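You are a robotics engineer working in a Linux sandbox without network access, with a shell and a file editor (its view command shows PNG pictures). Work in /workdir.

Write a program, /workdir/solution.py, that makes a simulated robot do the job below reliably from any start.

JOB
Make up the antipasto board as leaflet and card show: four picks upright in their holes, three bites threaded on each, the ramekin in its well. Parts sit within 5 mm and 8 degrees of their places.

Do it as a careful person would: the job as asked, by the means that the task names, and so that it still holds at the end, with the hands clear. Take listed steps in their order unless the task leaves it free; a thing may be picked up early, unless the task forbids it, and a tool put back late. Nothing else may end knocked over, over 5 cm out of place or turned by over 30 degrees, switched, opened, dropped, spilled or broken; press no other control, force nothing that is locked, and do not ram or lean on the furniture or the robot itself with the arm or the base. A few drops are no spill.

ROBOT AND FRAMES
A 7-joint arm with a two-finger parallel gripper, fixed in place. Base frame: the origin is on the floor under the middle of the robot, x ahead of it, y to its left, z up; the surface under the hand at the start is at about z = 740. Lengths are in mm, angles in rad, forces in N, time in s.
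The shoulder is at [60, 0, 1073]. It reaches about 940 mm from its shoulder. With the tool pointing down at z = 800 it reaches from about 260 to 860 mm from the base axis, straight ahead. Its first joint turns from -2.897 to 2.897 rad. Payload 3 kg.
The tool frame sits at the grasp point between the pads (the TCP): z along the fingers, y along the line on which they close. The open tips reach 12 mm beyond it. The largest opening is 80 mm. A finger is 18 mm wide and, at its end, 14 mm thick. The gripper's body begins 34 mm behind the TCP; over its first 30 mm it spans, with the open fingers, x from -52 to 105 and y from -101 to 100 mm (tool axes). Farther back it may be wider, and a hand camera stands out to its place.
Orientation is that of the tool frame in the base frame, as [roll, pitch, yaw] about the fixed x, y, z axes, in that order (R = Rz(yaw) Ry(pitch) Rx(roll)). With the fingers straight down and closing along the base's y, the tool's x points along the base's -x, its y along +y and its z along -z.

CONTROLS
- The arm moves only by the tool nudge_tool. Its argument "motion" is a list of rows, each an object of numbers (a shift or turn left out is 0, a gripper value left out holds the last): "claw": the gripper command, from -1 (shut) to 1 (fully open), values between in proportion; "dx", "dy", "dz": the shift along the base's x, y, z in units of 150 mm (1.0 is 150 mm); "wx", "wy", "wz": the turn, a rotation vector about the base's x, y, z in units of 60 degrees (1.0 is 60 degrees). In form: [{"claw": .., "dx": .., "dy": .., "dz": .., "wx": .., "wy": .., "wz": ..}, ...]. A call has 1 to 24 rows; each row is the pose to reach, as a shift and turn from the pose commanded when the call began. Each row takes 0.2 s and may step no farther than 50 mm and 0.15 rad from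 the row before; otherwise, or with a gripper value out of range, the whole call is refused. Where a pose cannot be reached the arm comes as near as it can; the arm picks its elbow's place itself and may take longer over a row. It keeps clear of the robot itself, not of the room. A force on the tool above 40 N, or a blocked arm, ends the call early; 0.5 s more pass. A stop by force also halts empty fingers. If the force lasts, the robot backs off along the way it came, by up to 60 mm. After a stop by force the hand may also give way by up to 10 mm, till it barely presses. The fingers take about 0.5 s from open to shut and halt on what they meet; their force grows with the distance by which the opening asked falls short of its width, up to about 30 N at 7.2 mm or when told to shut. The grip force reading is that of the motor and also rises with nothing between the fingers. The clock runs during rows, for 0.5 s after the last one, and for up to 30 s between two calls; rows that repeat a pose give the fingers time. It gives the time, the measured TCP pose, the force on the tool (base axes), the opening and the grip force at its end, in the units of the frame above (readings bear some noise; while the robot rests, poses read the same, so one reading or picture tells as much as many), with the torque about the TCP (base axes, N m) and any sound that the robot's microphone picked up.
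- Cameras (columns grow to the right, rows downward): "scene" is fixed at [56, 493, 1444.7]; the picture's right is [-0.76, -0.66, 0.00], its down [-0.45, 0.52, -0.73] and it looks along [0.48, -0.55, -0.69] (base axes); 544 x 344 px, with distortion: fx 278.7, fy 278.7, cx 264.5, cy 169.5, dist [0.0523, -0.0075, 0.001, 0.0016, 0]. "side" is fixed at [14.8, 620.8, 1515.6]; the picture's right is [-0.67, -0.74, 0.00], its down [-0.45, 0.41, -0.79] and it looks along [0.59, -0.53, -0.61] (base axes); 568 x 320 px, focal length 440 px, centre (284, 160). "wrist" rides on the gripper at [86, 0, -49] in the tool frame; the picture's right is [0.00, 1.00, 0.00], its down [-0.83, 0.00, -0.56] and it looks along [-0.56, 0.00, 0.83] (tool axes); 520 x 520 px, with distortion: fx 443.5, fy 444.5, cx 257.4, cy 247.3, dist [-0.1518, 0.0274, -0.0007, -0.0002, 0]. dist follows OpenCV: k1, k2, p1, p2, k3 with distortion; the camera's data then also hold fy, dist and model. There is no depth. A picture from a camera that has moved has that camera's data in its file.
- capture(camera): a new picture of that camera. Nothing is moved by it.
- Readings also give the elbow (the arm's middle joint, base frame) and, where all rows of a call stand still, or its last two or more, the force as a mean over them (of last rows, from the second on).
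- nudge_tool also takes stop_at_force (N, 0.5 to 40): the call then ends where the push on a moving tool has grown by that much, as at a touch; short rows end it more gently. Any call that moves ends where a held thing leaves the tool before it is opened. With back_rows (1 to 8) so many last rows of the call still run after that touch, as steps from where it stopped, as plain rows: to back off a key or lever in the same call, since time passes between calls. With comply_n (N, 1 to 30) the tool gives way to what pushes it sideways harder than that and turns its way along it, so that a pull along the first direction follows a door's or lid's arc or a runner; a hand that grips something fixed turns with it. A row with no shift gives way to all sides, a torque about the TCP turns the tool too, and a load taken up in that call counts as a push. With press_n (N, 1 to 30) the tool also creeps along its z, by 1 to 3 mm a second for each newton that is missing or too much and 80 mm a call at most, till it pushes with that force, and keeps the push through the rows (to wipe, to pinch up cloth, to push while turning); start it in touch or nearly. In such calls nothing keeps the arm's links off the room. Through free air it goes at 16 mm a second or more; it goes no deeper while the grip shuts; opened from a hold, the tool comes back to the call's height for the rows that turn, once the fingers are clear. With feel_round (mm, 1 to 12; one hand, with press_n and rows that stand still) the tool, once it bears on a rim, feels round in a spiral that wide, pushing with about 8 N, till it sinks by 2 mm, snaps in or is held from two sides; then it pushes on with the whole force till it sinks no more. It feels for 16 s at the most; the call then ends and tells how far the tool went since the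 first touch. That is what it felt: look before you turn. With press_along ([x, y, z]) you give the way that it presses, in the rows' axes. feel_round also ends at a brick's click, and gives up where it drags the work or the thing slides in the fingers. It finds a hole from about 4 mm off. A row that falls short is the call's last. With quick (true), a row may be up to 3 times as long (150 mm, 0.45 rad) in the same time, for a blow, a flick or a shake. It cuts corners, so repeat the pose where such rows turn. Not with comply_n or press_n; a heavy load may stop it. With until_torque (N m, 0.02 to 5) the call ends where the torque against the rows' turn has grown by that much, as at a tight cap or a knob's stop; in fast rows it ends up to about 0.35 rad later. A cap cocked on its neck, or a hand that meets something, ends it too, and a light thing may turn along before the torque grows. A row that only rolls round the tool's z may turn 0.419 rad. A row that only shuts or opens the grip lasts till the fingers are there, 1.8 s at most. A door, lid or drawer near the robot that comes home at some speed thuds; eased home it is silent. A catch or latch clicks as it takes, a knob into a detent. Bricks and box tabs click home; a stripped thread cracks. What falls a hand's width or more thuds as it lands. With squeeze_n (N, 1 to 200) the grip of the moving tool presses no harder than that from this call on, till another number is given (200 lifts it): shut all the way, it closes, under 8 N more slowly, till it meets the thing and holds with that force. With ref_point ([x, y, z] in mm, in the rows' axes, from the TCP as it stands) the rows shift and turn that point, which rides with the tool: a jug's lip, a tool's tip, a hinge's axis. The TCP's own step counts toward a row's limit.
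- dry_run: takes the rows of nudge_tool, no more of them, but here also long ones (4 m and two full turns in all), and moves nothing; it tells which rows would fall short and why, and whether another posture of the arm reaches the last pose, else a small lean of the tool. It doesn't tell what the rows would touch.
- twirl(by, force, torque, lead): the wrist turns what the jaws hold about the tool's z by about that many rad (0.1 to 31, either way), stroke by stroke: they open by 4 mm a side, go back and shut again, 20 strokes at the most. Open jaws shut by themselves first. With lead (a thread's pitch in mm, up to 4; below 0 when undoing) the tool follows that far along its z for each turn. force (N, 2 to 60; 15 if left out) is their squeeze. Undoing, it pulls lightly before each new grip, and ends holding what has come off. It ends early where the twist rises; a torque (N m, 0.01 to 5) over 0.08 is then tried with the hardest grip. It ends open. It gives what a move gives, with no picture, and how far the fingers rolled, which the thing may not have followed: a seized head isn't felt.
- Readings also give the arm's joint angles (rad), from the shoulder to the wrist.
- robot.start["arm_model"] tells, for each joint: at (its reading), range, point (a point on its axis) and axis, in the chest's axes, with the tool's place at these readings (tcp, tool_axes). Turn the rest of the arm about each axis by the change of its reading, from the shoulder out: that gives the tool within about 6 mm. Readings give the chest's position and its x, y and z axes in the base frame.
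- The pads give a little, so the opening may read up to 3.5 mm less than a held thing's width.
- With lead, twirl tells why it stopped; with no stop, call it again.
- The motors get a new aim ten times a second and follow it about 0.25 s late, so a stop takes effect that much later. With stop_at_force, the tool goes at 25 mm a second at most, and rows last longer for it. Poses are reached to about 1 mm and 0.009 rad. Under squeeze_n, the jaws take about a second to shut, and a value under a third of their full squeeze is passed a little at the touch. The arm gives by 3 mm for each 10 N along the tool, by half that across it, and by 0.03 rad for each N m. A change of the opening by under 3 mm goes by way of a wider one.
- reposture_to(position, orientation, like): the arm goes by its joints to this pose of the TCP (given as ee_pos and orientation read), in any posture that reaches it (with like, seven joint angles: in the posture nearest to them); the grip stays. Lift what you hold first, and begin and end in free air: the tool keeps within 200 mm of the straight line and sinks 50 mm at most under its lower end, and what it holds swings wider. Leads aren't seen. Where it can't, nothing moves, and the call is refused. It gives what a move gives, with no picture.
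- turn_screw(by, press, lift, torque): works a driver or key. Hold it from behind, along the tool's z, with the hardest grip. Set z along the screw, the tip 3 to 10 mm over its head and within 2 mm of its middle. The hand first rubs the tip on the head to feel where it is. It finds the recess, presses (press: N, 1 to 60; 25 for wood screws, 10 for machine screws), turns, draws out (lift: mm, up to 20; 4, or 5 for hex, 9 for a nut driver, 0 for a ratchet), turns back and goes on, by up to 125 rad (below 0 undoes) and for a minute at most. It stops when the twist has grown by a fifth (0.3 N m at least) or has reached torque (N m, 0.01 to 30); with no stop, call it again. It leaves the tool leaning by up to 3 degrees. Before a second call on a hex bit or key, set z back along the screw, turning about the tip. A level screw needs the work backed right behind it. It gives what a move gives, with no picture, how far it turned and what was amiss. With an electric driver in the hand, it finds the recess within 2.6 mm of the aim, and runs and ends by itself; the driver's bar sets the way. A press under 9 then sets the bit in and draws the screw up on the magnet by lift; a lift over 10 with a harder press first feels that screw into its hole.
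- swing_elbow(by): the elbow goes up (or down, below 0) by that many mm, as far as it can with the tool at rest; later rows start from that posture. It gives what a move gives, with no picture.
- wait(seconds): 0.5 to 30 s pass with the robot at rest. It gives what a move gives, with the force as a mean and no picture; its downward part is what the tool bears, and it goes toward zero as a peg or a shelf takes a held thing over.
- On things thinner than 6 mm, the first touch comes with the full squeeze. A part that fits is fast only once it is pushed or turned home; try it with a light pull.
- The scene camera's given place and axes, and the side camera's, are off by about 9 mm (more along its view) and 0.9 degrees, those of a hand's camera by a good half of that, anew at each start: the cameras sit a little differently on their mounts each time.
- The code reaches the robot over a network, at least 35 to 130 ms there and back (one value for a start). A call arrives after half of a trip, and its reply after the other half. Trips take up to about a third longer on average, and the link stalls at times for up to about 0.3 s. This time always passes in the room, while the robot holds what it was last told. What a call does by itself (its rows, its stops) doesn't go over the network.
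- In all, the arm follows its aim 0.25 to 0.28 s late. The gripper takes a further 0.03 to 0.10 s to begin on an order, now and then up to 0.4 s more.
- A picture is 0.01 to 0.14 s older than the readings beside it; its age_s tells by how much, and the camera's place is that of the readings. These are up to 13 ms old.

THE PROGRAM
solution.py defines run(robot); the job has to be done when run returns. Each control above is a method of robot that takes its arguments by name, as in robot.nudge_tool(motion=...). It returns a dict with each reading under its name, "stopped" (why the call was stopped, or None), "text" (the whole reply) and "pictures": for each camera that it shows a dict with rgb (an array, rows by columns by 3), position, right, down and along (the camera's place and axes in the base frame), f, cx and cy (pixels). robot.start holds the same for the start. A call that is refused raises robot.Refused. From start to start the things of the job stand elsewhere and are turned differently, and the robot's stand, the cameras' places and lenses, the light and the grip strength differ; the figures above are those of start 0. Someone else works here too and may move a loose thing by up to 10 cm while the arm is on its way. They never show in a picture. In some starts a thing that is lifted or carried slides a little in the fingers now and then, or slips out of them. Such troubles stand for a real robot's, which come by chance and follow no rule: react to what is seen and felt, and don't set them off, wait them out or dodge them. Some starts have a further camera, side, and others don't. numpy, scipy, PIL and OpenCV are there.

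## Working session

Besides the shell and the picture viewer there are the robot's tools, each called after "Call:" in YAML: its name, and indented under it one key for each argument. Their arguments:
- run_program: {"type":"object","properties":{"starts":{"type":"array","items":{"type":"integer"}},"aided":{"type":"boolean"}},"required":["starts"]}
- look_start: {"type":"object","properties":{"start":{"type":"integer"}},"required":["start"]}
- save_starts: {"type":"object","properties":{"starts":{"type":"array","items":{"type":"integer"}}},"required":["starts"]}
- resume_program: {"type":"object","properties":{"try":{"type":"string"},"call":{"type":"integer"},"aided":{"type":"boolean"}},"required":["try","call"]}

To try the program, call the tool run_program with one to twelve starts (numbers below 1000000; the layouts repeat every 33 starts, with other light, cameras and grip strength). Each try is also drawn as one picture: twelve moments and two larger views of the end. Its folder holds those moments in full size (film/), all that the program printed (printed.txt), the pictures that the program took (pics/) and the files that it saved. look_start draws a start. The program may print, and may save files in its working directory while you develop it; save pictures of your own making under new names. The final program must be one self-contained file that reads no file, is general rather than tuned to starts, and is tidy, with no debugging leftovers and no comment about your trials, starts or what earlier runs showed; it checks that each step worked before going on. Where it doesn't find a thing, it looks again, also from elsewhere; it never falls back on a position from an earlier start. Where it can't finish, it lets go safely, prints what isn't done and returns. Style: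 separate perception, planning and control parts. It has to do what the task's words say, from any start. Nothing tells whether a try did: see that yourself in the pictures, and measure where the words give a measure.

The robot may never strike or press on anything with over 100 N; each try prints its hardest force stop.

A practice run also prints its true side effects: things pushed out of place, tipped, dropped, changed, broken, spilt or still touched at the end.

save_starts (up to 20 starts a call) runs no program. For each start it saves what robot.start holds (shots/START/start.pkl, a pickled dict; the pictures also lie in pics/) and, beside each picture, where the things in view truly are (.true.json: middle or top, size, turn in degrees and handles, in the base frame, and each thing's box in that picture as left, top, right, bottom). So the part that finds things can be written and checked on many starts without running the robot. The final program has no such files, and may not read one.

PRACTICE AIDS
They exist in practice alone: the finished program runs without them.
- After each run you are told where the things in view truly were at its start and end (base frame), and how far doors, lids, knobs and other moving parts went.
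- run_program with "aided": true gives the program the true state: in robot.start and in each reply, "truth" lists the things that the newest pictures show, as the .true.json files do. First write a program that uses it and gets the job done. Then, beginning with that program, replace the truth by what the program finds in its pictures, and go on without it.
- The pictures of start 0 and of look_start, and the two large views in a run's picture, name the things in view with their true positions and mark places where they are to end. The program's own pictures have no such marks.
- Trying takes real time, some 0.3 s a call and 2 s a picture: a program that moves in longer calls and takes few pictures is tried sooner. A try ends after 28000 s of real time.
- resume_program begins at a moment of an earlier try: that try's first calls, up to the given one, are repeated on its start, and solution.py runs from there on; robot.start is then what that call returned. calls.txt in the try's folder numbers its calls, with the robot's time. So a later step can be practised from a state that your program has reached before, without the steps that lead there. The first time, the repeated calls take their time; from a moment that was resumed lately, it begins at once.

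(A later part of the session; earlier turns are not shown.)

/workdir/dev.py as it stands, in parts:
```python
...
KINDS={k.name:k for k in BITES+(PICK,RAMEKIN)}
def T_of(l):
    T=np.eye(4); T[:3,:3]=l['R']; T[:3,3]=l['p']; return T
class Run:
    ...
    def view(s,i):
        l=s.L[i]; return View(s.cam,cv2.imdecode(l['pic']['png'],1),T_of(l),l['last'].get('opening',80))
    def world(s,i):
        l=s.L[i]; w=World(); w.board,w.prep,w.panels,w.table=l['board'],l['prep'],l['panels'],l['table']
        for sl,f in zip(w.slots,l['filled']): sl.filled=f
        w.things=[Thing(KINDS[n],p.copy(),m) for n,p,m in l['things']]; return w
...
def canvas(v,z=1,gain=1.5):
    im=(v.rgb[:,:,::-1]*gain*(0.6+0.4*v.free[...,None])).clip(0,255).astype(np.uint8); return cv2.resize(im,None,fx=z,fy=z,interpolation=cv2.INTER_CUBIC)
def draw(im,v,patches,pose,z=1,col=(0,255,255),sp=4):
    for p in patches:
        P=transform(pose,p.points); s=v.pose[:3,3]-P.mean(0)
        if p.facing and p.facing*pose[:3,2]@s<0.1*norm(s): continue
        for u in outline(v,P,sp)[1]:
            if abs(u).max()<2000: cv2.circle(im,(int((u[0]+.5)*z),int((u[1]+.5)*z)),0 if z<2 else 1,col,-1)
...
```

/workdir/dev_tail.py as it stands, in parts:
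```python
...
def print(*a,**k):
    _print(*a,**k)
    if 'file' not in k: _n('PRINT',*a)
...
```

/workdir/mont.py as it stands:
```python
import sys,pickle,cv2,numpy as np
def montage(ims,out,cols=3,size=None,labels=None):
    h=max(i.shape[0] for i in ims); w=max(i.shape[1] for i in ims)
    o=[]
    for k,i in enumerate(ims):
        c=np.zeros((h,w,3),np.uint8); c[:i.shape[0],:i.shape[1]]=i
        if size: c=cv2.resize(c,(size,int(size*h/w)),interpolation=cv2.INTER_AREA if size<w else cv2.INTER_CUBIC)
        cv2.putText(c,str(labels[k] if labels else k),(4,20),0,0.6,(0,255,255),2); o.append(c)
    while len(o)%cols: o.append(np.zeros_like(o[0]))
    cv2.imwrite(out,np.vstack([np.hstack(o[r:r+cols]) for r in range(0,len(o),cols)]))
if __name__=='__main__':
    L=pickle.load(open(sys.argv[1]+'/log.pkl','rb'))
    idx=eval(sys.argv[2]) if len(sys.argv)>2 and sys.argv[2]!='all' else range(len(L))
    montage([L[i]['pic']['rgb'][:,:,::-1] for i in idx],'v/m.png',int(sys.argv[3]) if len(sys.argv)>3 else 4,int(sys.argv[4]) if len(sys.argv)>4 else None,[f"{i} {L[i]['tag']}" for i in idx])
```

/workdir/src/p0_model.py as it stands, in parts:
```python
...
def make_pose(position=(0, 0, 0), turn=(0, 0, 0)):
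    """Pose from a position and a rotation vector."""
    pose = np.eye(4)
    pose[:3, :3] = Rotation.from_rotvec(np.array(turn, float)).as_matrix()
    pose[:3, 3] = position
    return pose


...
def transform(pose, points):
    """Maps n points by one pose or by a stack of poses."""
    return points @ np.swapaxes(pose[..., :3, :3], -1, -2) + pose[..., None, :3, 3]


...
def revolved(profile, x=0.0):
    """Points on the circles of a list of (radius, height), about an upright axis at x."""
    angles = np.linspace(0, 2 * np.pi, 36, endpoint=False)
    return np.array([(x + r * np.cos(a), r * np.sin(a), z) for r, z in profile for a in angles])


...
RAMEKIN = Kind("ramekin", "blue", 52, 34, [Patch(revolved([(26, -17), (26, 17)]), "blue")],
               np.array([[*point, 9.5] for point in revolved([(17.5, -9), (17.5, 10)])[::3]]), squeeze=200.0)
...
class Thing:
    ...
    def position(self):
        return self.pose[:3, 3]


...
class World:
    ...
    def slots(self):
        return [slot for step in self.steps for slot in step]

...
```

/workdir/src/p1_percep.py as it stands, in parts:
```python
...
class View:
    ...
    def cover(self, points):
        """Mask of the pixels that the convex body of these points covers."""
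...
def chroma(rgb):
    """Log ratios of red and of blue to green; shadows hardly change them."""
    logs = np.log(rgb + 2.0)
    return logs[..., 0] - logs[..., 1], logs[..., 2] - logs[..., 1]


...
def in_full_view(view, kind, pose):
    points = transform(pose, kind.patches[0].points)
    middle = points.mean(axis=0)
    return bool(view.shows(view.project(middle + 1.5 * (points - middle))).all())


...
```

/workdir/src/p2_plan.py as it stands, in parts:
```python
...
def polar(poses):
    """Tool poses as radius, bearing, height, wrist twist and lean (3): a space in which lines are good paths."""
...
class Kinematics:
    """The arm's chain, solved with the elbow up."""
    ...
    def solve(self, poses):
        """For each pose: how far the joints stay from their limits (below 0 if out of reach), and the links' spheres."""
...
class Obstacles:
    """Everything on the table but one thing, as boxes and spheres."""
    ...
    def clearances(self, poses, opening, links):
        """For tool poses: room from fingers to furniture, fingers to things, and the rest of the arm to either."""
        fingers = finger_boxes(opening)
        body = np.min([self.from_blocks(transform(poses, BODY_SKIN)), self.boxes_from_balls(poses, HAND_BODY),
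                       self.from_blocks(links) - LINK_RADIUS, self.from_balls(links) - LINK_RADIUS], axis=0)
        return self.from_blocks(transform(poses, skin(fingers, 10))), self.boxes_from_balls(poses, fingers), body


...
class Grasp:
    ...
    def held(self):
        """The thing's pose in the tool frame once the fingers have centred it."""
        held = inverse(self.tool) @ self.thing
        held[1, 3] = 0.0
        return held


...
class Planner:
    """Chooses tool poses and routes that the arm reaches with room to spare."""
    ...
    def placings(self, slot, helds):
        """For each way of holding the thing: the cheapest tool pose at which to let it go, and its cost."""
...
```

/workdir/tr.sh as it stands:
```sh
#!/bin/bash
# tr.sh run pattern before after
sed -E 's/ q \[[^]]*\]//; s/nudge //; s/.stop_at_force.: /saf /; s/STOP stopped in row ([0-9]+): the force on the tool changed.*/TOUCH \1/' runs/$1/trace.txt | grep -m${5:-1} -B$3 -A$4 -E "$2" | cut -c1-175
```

View /workdir/v/m.png

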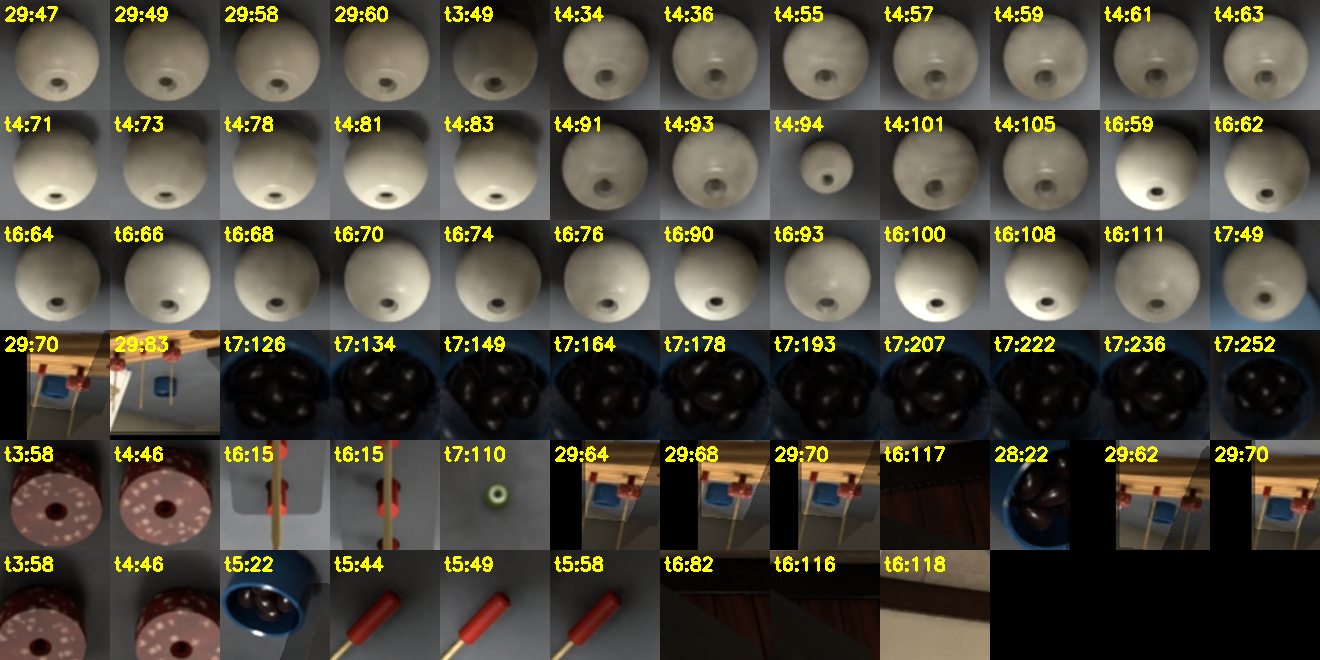

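```bash
cd /workdir; cat > t14.py <<'EOF'
from dev import *
rows={'mozz':[],'ramekin':[],'salami':[],'prep':[]}
for a in sys.argv[1:]:
    r=Run(a)
    for i,l in enumerate(r.L[:110]):
        if not any(w in l['tag'] for w in('examine','search','sweep')) or not l['truth']: continue
        v=None
        for x in l['truth']:
            n=[n for n in rows if n in x['name'] and n!='prep']
            if not n or x['foot_top_z'][0]>751: continue
            n=n[0]; k={'mozz':MOZZARELLA,'ramekin':RAMEKIN,'salami':SALAMI}[n]; v=v or r.view(i); P=make_pose(x['centre'])
            if not in_full_view(v,k,P): continue
            c=lambda s:v.cover(transform(P,k.patches[0].points*s))
            inner=c(.8) if n!='ramekin' else c(.97)&~v.cover(transform(P,revolved([(22,17)]))); ring=c(1.5)&~c(1.15)
            def f(m):
                p=v.rgb[m]; R,B=chroma(p); return [np.median(np.log(p.min(1)+5)),np.median(R),np.median(B),np.median(p.max(1))]
            rows[n].append(f(inner)+f(ring)+[x['foot_top_z'][0],int(a.split('t')[-1]),i])
for n,R in rows.items():
    if not R: continue
    R=np.array(R); T=R[R[:,8]<745]; print(n,len(R),len(T))
    for nm,val in (('dbright',T[:,0]-T[:,4]),('red',R[:,1]),('blue',R[:,2]),('max',R[:,3]),('ringred',T[:,5]),('ringblue',T[:,6]),('dblue',T[:,2]-T[:,6]),('dbr-3db',T[:,0]-T[:,4]-3*(T[:,2]-T[:,6])),('prep red',R[R[:,8]>745,5]),('prep blue',R[R[:,8]>745,6])):
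        if len(val): print('  ',nm,np.percentile(val,[0,2,10,50,90,98,100]))
EOF
python3 t14.py $(cd runs; ls -d 012_* 011_start{1,2,14})
```

```text
mozz 243 207
   dbright [0.02 0.03 0.26 0.61 0.79 0.89 1.  ]
   red [0.01 0.02 0.02 0.05 0.07 0.09 0.12]
   blue [-0.24 -0.2  -0.17 -0.14 -0.1  -0.08 -0.08]
   max [ 44.13  48.78  70.37 112.21 165.1  184.4  213.96]
   ringred [-0.02 -0.02 -0.01  0.    0.03  0.05  0.07]
   ringblue [-0.1  -0.07 -0.04  0.    0.02  0.02  0.02]
   dblue [-0.18 -0.17 -0.15 -0.13 -0.11 -0.1  -0.1 ]
   dbr-3db [0.52 0.55 0.7  0.97 1.16 1.23 1.3 ]
   prep red [-0.25 -0.24 -0.22 -0.21 -0.04 -0.01 -0.01]
   prep blue [-0.05 -0.01  0.03  0.11  0.14  0.14  0.14]
ramekin 52 52
   dbright [-1.43 -1.34 -1.17 -1.01 -0.54 -0.3  -0.13]
   red [-0.74 -0.58 -0.53 -0.46 -0.35 -0.26 -0.06]
   blue [0.03 0.22 0.26 0.3  0.33 0.35 0.37]
   max [22.19 22.6  26.17 41.62 58.36 61.19 65.16]
   ringred [-0.02 -0.02 -0.02 -0.    0.03  0.07  0.13]
   ringblue [-0.2  -0.1  -0.03  0.01  0.03  0.03  0.03]
   dblue [0.13 0.21 0.25 0.3  0.34 0.39 0.5 ]
   dbr-3db [-2.47 -2.35 -2.23 -1.89 -1.48 -1.15 -0.52]
salami 123 103
   dbright [-0.85 -0.83 -0.71 -0.51 -0.06  0.21  0.28]
   red [0.31 0.36 0.53 0.77 0.99 1.14 1.2 ]
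   blue [-0.36 -0.3  -0.26 -0.15 -0.09 -0.06 -0.05]
   max [ 31.07  34.73  39.06  66.92 103.44 114.66 128.4 ]
   ringred [-0.02 -0.01 -0.01  0.01  0.06  0.08  0.1 ]
   ringblue [-0.1  -0.07 -0.06 -0.01  0.01  0.01  0.02]
   dblue [-0.3  -0.25 -0.22 -0.16 -0.08 -0.05 -0.05]
   dbr-3db [-0.37 -0.2  -0.14 -0.01  0.2   0.41  0.48]
   prep red [-0.24 -0.24 -0.23 -0.21 -0.17 -0.13 -0.12]
   prep blue [0.06 0.06 0.08 0.13 0.15 0.15 0.16]
```

```bash
cd /workdir; grep -m1 -B12 -A6 "fell short" runs/012_start9/trace.txt | sed -E 's/ F \[[^]]*\]//' | cut -c1-170; echo; ./tr.sh 012_start5 "PRINT pick 3" 7 2; ./tr.sh 012_start6 "PRINT mozz" 6 1;  ./tr.sh 012_start12 "PRINT olive" 7 1; grep -h HEARD runs/012_*/trace.txt | head
```

```text
    measure_held olive was [0.1 0.  7.6] now [0.1 0.  7.7] turn [ 0.   0.  -0.1] share 0.48/40
    fit board_is_still_there d [ 0. -0.  0.] [364.1 512.1 772. ] tilt 0 share 0.70/254
    fit measure_tip d [-0.1  0.  -0. ] [272.1 427.4 816.5] tilt 0 share 0.58/77
    measure_tip [-0.1  0.1 -0. ]
275 t548 nudge 3  thread<put_in [274.5, 421.8, 901.0] op 19.5 q [-0.2, 0.9, 0.9, 2.2, -2.2, -0.5, 0.6]  
276 t551 nudge 15 {'stop_at_force': 2.5} thread<put_in [275.4, 421.2, 885.8] op 19.5 q [-0.2, 0.9, 0.9, 2.2, -2.2, -0.5, 0.6]  
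277 t554 nudge 12 {'stop_at_force': 4.0} thread<put_in [275.7, 421.4, 857.3] op 19.5 q [-0.2, 1.0, 0.8, 2.2, -2.2, -0.4, 0.5]  
278 t556 nudge 2  put_in [275.7, 421.4, 857.3] op 32.7 q [-0.2, 1.0, 0.8, 2.2, -2.2, -0.4, 0.5]  
279 t558 nudge 7  put_in [275.2, 421.2, 923.8] op 32.7 q [-0.3, 0.8, 0.9, 2.2, -2.2, -0.5, 0.7]  
280 pic 86 put_in 
    colour_share olive 0.91
281 t560 nudge 20  go<look_at<examine<pick_up [347.2, 456.4, 923.6] op 32.7 q [0.0, 0.7, 0.9, 1.8, -2.9, -0.6, 1.6]  
PRINT olive on pick 2: the arm fell short of its pose
282 t561 nudge 15  go<look_at<examine<pick_up [356.7, 457.1, 919.9] op 32.7 q [0.1, 0.7, 0.8, 1.8, -2.9, -0.6, 1.6]  
PRINT olive on pick 2: the arm fell short of its pose
283 t562 nudge 16  go<look_at<examine<pick_up [369.1, 461.4, 915.4] op 32.7 q [0.1, 0.7, 0.8, 1.8, -2.9, -0.6, 1.6]  
PRINT olive on pick 2: the arm fell short of its pose
284 t564 nudge 2  rise_clear<free_hand [368.8, 461.2, 920.0] op 32.7 q [0.1, 0.7, 0.8, 1.8, -2.9, -0.6, 1.6]  
285 t565 nudge 10  go<look_at<examine<pick_up [372.6, 462.4, 917.3] op 32.7 q [0.1, 0.7, 0.7, 1.8, -2.9, -0.6, 1.7]  

67 t145 10 {saf 4.0} reach_round<pick_up [482.8, 421.9, 851.7] op 16.2 F [0.7, -0.1, 0.4]  
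68 t146 2 {'squeeze_n': 200.0} pick_up [482.9, 422.1, 851.8] op 2.4 F [-0.6, -0.8, 0.5]  
69 pic 25 pick_up TRUE held [ 0.  -0.1 38.8] tilt 0
    measure_held pick was [-0.2  0.  39.1] now [ 0.1 -0.  39.1] turn [0.  0.1 0. ] share 0.83/128
70 t148 7  pick_up [483.2, 422.4, 897.1] op 2.3 F [-0.2, 0.3, -0.6]  
71 t152 24  go<hover<put_in [558.5, 149.7, 982.0] op 0.0 F [0.2, 0.5, 0.7] STOP stopped in row 18: the held thing left the tool; the commanded pose is 
HEARD  -0.0001, 0.0], [0.0001, 1.0, 0.0], [0.0, 0.0, 1.0]] heard: thud stopped in row 18: the held thing left the tool; the commanded pose is now the measured one
PRINT pick 3: the arm was stopped on its way (stopped in row 18: the held thing left the tool; the commanded pose is now the measured one)
72 t156 12  go<look_at<examine<pick_up [480.2, 414.4, 928.8] op 15.9 F [0.2, -0.4, 0.3]  
73 pic 26 look_at<examine<pick_up 
106 t209 2 {'squeeze_n': 15.0} pick_up [498.3, 205.5, 755.4] op 27.3 F [-0.9, 1.0, 0.3]  
107 pic 36 pick_up TRUE held [0.1 0.1 2.5] tilt 0
    measure_held mozzarella was [0.8 0.  1.9] now [ 0.9 -0.   2.1] turn [-0.  -0.1 -0. ] share 0.72/46
108 t211 7  pick_up [498.3, 205.9, 800.7] op 27.3 F [0.0, 0.0, -0.4]  
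109 t216 24  go<hover<put_in [313.0, 373.3, 919.2] op 3.6 F [-2.8, 1.3, 0.5] STOP stopped in row 24: the held thing left the tool; the commanded pose is 
HEARD 6], [-0.0002, 1.0, -0.0004], [-0.0006, 0.0004, 1.0]] heard: thud stopped in row 24: the held thing left the tool; the commanded pose is now the measured one
PRINT mozzarella on pick 1: the arm was stopped on its way (stopped in row 24: the held thing left the tool; the commanded pose is now the measured one)
110 t222 22  go<look_at<examine<pick_up [208.4, 779.0, 861.2] op 41.1 F [-0.7, -0.4, 0.4]  
339 t643 2 {'squeeze_n': 15.0} pick_up [287.7, -786.0, 755.6] op 19.1 F [1.1, 0.6, -0.3]  
340 pic 103 pick_up TRUE held [ 435.3  395.6 -209. ] tilt 0
    measure_held olive was [-1.1  0.   3.8] now [-1.4  0.   3.7] turn [-0.  0.  0.] share 0.35/38
341 t645 7  pick_up [287.0, -786.8, 800.2] op 19.1 F [-0.6, 0.7, 0.5]  
342 t650 24  go<hover<put_in [536.0, -406.9, 876.9] op 10.2 F [-0.4, 0.3, 0.7]  
HEARD  0.0001, 0.0], [-0.0001, 1.0, 0.0], [0.0, 0.0, 1.0]] heard: thud
343 t651 17  go<hover<put_in [537.3, -402.8, 878.0] op 0.0 F [0.9, 1.0, 0.6] STOP stopped in row 2: the held thing left the tool; the commanded pose is  
PRINT olive on pick 4: the arm was stopped on its way (stopped in row 2: the held thing left the tool; the commanded pose is now the measured one)
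344 t653 5  rise_clear<free_hand [535.5, -404.0, 919.7] op 0.0 F [-0.4, 0.9, -1.0]  
HEARD  0.0001, 0.0], [-0.0001, 1.0, 0.0], [0.0, 0.0, 1.0]] heard: thud
HEARD  -0.0001, 0.0], [0.0001, 1.0, 0.0], [0.0, 0.0, 1.0]] heard: thud stopped in row 18: the held thing left the tool; the commanded pose is now the measured one
HEARD 6], [-0.0002, 1.0, -0.0004], [-0.0006, 0.0004, 1.0]] heard: thud stopped in row 24: the held thing left the tool; the commanded pose is now the measured one
```

```bash
cd /workdir; cat > vw.py <<'EOF'
from dev import *
ims=[];lab=[]
for a in sys.argv[3:]:
    run,idx=a.split(':'); r=Run(run)
    for i in eval('['+idx+']'):
        v=r.view(i); im=canvas(v,1,1.4); l=r.L[i]
        for n,p,m in l['things']: draw(im,v,KINDS[n].patches[:1],p,1,(255,0,255),8)
        ims.append(im); lab.append(f"{run.split('t')[-1]}:{i} {l['tag'][:22]}")
montage(ims,'v/m.png',int(sys.argv[1]),int(sys.argv[2]),lab)
EOF
python3 vw.py 4 340 012_start5:21,22,43,44 012_start29:47,48,62 012_start28:50,51 012_start6:58,59,60
```

```text
(no output)
```

View /workdir/v/m.png

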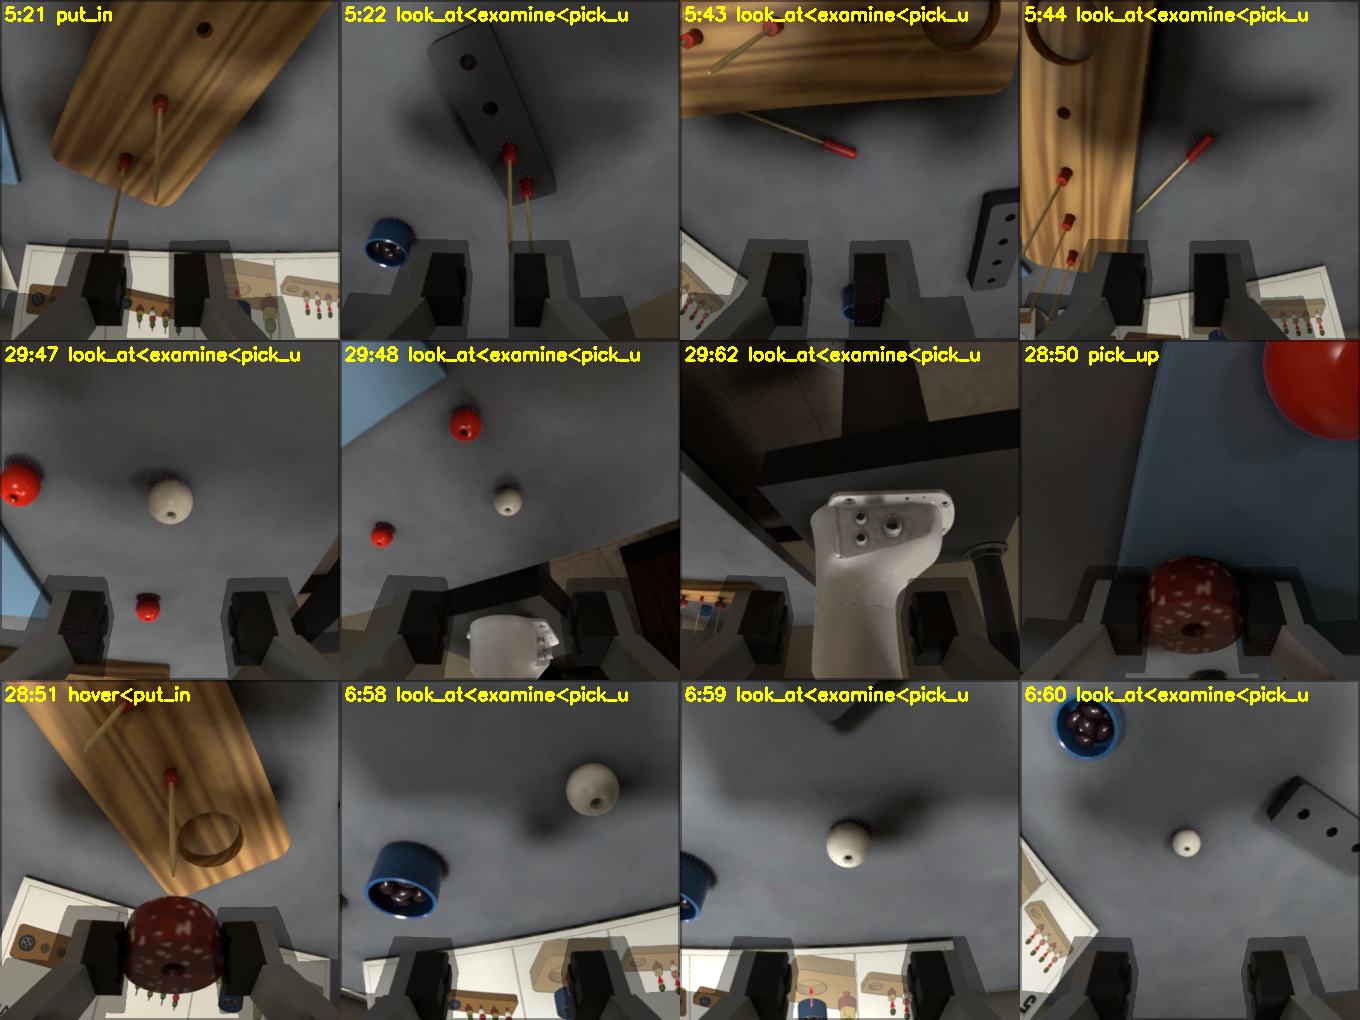

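```bash
cd /workdir; grep -E "ramekin" runs/012_start3/trace.txt | cut -c1-150 | head -12; cat > t12.py <<'EOF'
from dev import *
for a in ('012_start3','012_start16'):
    r=Run(a); idx=[j for j,l in enumerate(r.L) if l.get('slot') and l['slot'][1]=='ramekin']
    for i in [j for j in idx if r.L[j]['tag']=='pick_up'][:2]:
        w=r.world(i); P=Planner(Kinematics(r.S),r.cam,w); held=r.L[i]['load'][1]
        print(a,i,[(t.kind.name,t.position.round(0).tolist(),t.missed) for t in w.things],polar(T_of(r.L[i])),held[:3,3])
        poses,cost=P.placings(w.slots[-1],[held]); m,links=P.kinematics.solve(poses[0]); c=Obstacles(w).clearances(poses[0],65,links)
        print(np.array([m,*c,cost[0]]).round(1)[:,::2])
EOF
python3 t12.py
```

```text
    measure ramekin [673.3 323.7 757.9] tilt 0 share 0.74/178
    measure_held ramekin was [ 4.3  0.  17.9] now [ 2.8 -0.  18.5] turn [ 0.   0.1 -0. ] share 0.64/152
PRINT ramekin in its well: cannot reach the place with the ramekin held like this
    measure ramekin [674.  324.2 757.9] tilt 1 share 0.73/177
    measure_held ramekin was [ 3.6  0.  17.6] now [ 1.8 -0.1 18.2] turn [ 0.4  0.2 -0.1] share 0.64/153
PRINT ramekin in its well: cannot reach the place with the ramekin held like this
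    measure ramekin [672.4 324.8 758.4] tilt 1 share 0.81/178
    measure_held ramekin was [ 5.3  0.  19.8] now [ 3.3  0.1 20.8] turn [-0.3  0.3  0.1] share 0.77/156
PRINT ramekin in its well: found no free route
    measure ramekin [673.  322.3 758. ] tilt 0 share 0.75/178
    measure_held ramekin was [ 4.2  0.  16.7] now [ 2.7 -0.  17.5] turn [ 0.1  0.3 -0. ] share 0.60/153
PRINT ramekin in its well: cannot reach the place with the ramekin held like this
012_start3 117 [('mozzarella', [854.0, -551.0, 752.0], 0)] [695.79   0.48 776.3   -2.38   0.01   0.39   0.  ] [ 4.28  0.   17.9 ]
[[   0.4    0.3    0.3    0.4    0.5    0.5    0.3   -1.    -1.    -1.    -1.    -1. ]
 [   0.5    0.6    0.5    0.5    0.5    0.5    0.5    0.5    0.5    0.5    0.5    0.5]
 [  10.6   -9.7   -6.3   17.7   41.2   17.5   -6.7  -10.    10.9   32.1   48.8   31.8]
 [  17.8  -12.9  -22.8   -8.   -23.1   -8.1  -23.2  -12.4   18.    20.1   27.    20.1]
 [1003.  9059.7 9079.5 5022.2 5062.9 5022.3 9083.3 3055.6 3055.5 3055.4 3055.2 3055.1]]
012_start3 121 [('mozzarella', [854.0, -551.0, 752.0], 0)] [693.53   0.49 775.8    1.13  -0.01   0.26  -0.  ] [ 3.64  0.   17.59]
[[  -1.    -1.    -1.    -1.     0.1    0.4    0.3    0.3    0.3    0.4    0.4    0.2]
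 [   0.9    0.9    0.9    0.9    0.9    0.9    0.9    0.9    0.9    0.9    0.9    0.9]
 [ -10.4    9.4   31.7   48.7   31.8    9.5  -10.5   -1.    23.    45.3   23.    -0.8]
 [ -19.6   11.6   10.8   17.2   10.7   11.6  -19.4  -14.9   -6.   -17.5   -6.   -14.7]
 [3055.6 3055.5 3055.4 3055.2 3005.     2.9 8079.8 8045.1 4018.3 4044.9 4018.  8045.8]]
012_start16 115 [] [674.88   0.63 776.8   -2.45   0.01   0.38   0.  ] [ 5.9   0.   18.58]
[[   0.4    0.4    0.5    0.5    0.4   -1.    -1.    -1.    -1.    -1.    -1.     0.4]
 [   1.9    1.9    1.9    1.9    1.9    1.9    1.9    1.9    1.9    1.9    1.9    1.9]
 [ -12.7    8.5   30.7   30.4    8.1  -12.8   -2.4   20.7   39.    38.7   20.3   -2.8]
 [ -26.6  -10.5   -9.8   -9.8  -10.9  -26.4    1.7   19.    24.2   24.    19.1    1.1]
 [8109.9 4025.8 4024.2 4024.2 4027.2 3055.7 3055.6 3055.4 3055.3 3055.2 3055.2 8016.8]]
012_start16 119 [] [677.95   0.63 776.8    1.14  -0.01  -0.35   0.  ] [-5.02  0.   18.91]
[[   0.4    0.4    0.5    0.5    0.5    0.4    0.4    0.4    0.4   -0.    -0.     0.4]
 [   2.     2.     2.     2.     2.     2.     2.     2.     2.     2.     2.     2. ]
 [ -12.8    8.9   31.1   31.2    9.1  -12.6   -2.8   21.    39.4   39.6   21.3   -2.8]
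 [ -26.5   -9.5  -19.1  -19.    -9.7  -26.3    0.3   25.8   -1.2   -1.9   25.2    0.6]
 [8110.3 4023.7 4048.  4047.4 4023.3 8107.5 8017.1    1.7 4010.4 3008.1 3056.  8017.8]]
```

```bash
cd /workdir && wc -l src/* && cat build.sh && cat src/p0_model.py
```

```text
  240 src/p0_model.py
  574 src/p1_percep.py
  339 src/p2_plan.py
   93 src/p3_control.py
  368 src/p4_job.py
 1614 total
#!/bin/bash
cd /workdir; cat src/p*.py > solution.py; [ "$1" = dev ] && cat dev_tail.py >> solution.py; python3 -m py_compile solution.py && wc -l solution.py
"""Makes up the antipasto board: four picks, three bites on each, then the ramekin.

The file has five parts: the model of the things, perception, planning, control and the job.
Lengths are in mm and angles in rad. A pose is a 4 x 4 matrix in the robot's base frame.
"""
from dataclasses import dataclass, field
from itertools import product

import cv2
import numpy as np
from scipy import ndimage
from scipy.spatial.transform import Rotation

# ======================================================================================
# Model: geometry helpers and the shapes of the things
# ======================================================================================

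UP = np.array([0.0, 0.0, 1.0])


def make_pose(position=(0, 0, 0), turn=(0, 0, 0)):
    """Pose from a position and a rotation vector."""
    pose = np.eye(4)
    pose[:3, :3] = Rotation.from_rotvec(np.array(turn, float)).as_matrix()
    pose[:3, 3] = position
    return pose


def yawed(yaw, position=(0, 0, 0)):
    return make_pose(position, (0, 0, yaw))


def shifted(pose, shift):
    """The pose, moved along the base axes."""
    return make_pose(shift) @ pose


def along_axis(position, axis, spin=0.0):
    """Pose whose z is the given axis and whose y is level before the spin."""
    heading = np.arctan2(axis[1], axis[0])
    tilt = np.arctan2(np.hypot(axis[0], axis[1]), axis[2])
    return yawed(heading, position) @ make_pose(turn=(0, tilt, 0)) @ yawed(spin)


def transform(pose, points):
    """Maps n points by one pose or by a stack of poses."""
    return points @ np.swapaxes(pose[..., :3, :3], -1, -2) + pose[..., None, :3, 3]


def inverse(pose):
    return np.linalg.inv(pose)


def norm(vectors):
    return np.linalg.norm(vectors, axis=-1)


def wrap(angle):
    return (angle + np.pi) % (2 * np.pi) - np.pi


def tilt_of(pose):
    """Angle between the pose's z line and the vertical."""
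    return np.arccos(np.clip(np.abs(pose[..., 2, 2]), 0, 1))


def turn_between(first, second):
    """Rotation vector, in base axes, from one pose to another."""
    return Rotation.from_matrix(second[..., :3, :3] @ np.swapaxes(first[..., :3, :3], -1, -2)).as_rotvec()


def revolved(profile, x=0.0):
    """Points on the circles of a list of (radius, height), about an upright axis at x."""
    angles = np.linspace(0, 2 * np.pi, 36, endpoint=False)
    return np.array([(x + r * np.cos(a), r * np.sin(a), z) for r, z in profile for a in angles])


def barrel(radius, pole_radius, height):
    """Points on an ellipsoid whose poles are cut flat."""
    last = np.arccos(pole_radius / radius)
    latitudes = np.linspace(-last, last, 15)
    return revolved(zip(radius * np.cos(latitudes), height / 2 * np.sin(latitudes) / np.sin(last)))


def slab(length, width, bottom, top, corner=0.0):
    """Points round a box with rounded upright edges."""
    angles = np.linspace(0, np.pi / 2, 7)
    return np.array([(sx * (length / 2 - corner + corner * np.cos(a)), sy * (width / 2 - corner + corner * np.sin(a)), z)
                     for sx, sy, z, a in product((-1, 1), (-1, 1), (bottom, top), angles)])


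@dataclass(eq=False)
class Patch:
    """A convex piece of one colour. A hole shows only from the side that `facing` (z, +-1) names."""
    points: np.ndarray
    colour: str
    facing: int = 0


@dataclass(eq=False)
class Kind:
    """A sort of loose thing, with its middle at the origin and its axis along z."""
    name: str
    colour: str
    width: float
    height: float
    patches: list
    balls: np.ndarray           # spheres (x, y, z, radius) that cover it
    squeeze: float = 15.0
    square: bool = False


def bite(name, colour, width, height, body, bulk, square=False):
    bores = [Patch(revolved([(BORE_RADIUS, side * height / 2)]), "hole", side) for side in (1, -1)]
    return Kind(name, colour, width, height, [Patch(body, colour)] + bores, np.array([[0, 0, 0, bulk]]), square=square)


BORE_RADIUS = 3.7
MOZZARELLA = bite("mozzarella", "white", 28, 25, barrel(14.4, 7.4, 25), 14.5)
TOMATO = bite("tomato", "red", 26, 24, barrel(13.3, 6.3, 24), 13.5)
OLIVE = bite("olive", "green", 20, 25, barrel(10.2, 6.1, 25), 12.0)
SALAMI = bite("salami", "red", 32, 16, barrel(15.8, 14.8, 16), 17.0)
CHEESE = bite("cheese", "yellow", 20, 20, slab(20, 20, -10, 10), 14.5, square=True)
BITES = (MOZZARELLA, TOMATO, OLIVE, SALAMI, CHEESE)

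FOOT_LENGTH = 32.0
PICK = Kind("pick", "red", 3, 125,
            [Patch(revolved([(3.6, -62.5), (5, -59.5), (5, -30.5)]), "red"),
             Patch(revolved([(1.5, -30.5), (1.5, 54), (0.4, 62.5)]), "wood")],
            np.array([[0, 0, z, 5.5 if z < -30 else 2.5] for z in np.linspace(-58, 60.5, 21)]), squeeze=200.0)
RAMEKIN = Kind("ramekin", "blue", 52, 34, [Patch(revolved([(26, -17), (26, 17)]), "blue")],
               np.array([[*point, 9.5] for point in revolved([(17.5, -9), (17.5, 10)])[::3]]), squeeze=200.0)

# What the card shows on each pick, bottom bite first, from the far end of the board to the well.
RECIPE = ((MOZZARELLA, TOMATO, OLIVE), (SALAMI, CHEESE, OLIVE)) * 2

TABLE_Z = 740.0

# Furniture has its origin in the middle of its top face. The board's x points to the well.
BOARD_SIZE = np.array([320.0, 120.0, 32.0])
HOLE_X, HOLE_RADIUS, HOLE_DEPTH = (-125.0, -67.0, -9.0, 49.0), 5.3, 18.0
WELL_X, WELL_RADIUS, WELL_DEPTH = 114.6, 27.5, 20.0
BOARD_BODY = Patch(slab(*BOARD_SIZE[:2], -BOARD_SIZE[2], 0, corner=14), "wood")
BOARD_HOLES = [Patch(revolved([(HOLE_RADIUS, 0)], x), "hole", 1) for x in HOLE_X]
BOARD_WELL = Patch(revolved([(WELL_RADIUS, 0)], WELL_X), "rim", 1)

PREP_SIZE = np.array([230.0, 185.0, 10.0])
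PREP_BODY = Patch(slab(*PREP_SIZE[:2], -PREP_SIZE[2], 0), "blue")

# The pick stand, as one block round each of its sockets.
SOCKET_SIZE, SOCKET_DEPTH = np.array([54.0, 54.0, 22.0]), 12.0

# Leaflet and card are tents. Their origin is the middle of the front foot; x points behind them.
PANEL_SIZES, PANEL_LEAN = ((420.0, 297.0), (260.0, 184.0)), 0.436


def panel_face(width, length):
    back, top = length * np.sin(PANEL_LEAN), length * np.cos(PANEL_LEAN)
    return np.array([(s * back, y, s * top) for s in np.linspace(0, 1, 12) for y in np.linspace(-width / 2, width / 2, 12)])


# The hand as boxes (lowest corner, highest corner) in the tool frame.
HAND_BODY = np.array([
    [(-21, -101, -100), (21, 101, -34)],    # palm
    [(-52, -24, -100), (-20, 24, -44)],     # lug on its back
    [(20, -15, -110), (70, 15, -68)],       # camera bracket
    [(66, -16, -92), (108, 16, -48)],       # camera
    [(-46, -46, -160), (46, 46, -98)],      # flange
], float)
FINGER_REACH = 12.0


def finger_boxes(opening):
    half = opening / 2
    right = np.array([[(-9, half, -9), (9, half + 16, FINGER_REACH)], [(-10.5, half + 6, -34), (10.5, half + 27, -9)]])
    left = np.sort(right * [1, -1, 1], axis=1)
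    return np.concatenate([right, left])


def box_corners(box):
    return np.array(list(product(*np.transpose(box))))


@dataclass(eq=False)
class Thing:
    """A loose thing that has been seen, and how often it has since been looked for in vain."""
    kind: Kind
    pose: np.ndarray
    missed: int = 0
    failures: int = 0

    @property
    def position(self):
        return self.pose[:3, 3]


@dataclass(eq=False)
class Slot:
    """A place in the finished board. Its pose is in the board's frame."""
    kind: Kind
    pose: np.ndarray
    label: str
    filled: bool = False


def leaflet_steps():
    """The places to fill, step by step: picks, bottom bites, middle bites, olives, ramekin."""
    steps = [[Slot(PICK, make_pose((x, 0, PICK.height / 2 - HOLE_DEPTH)), f"pick {i + 1}") for i, x in enumerate(HOLE_X)]]
    for level in range(3):
        steps.append([])
        for i, (x, stack) in enumerate(zip(HOLE_X, RECIPE)):
            z = FOOT_LENGTH - HOLE_DEPTH + sum(kind.height for kind in stack[:level]) + stack[level].height / 2
            steps[-1].append(Slot(stack[level], make_pose((x, 0, z)), f"{stack[level].name} on pick {i + 1}"))
    return steps + [[Slot(RAMEKIN, make_pose((WELL_X, 0, RAMEKIN.height / 2 - WELL_DEPTH)), "ramekin in its well")]]


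@dataclass(eq=False)
class World:
    """What is known of the table."""
    steps: list = field(default_factory=leaflet_steps)
    table: np.ndarray = None                        # outline
    board: np.ndarray = None
    prep: np.ndarray = None
    panels: list = field(default_factory=list)      # (pose, size)
    sockets: list = field(default_factory=list)     # where picks have stood in the stand
    things: list = field(default_factory=list)

    @property
    def slots(self):
        return [slot for step in self.steps for slot in step]

    def placed(self):
        return [Thing(slot.kind, self.board @ slot.pose) for slot in self.slots if slot.filled]

    def support_z(self, position):
        """Height of the surface under a point."""
        for pose, size in ((self.board, BOARD_SIZE), (self.prep, PREP_SIZE)):
            if pose is not None and np.all(np.abs(transform(inverse(pose), position[None])[0, :2]) < size[:2] / 2):
                return pose[2, 3]
        return TABLE_Z
```

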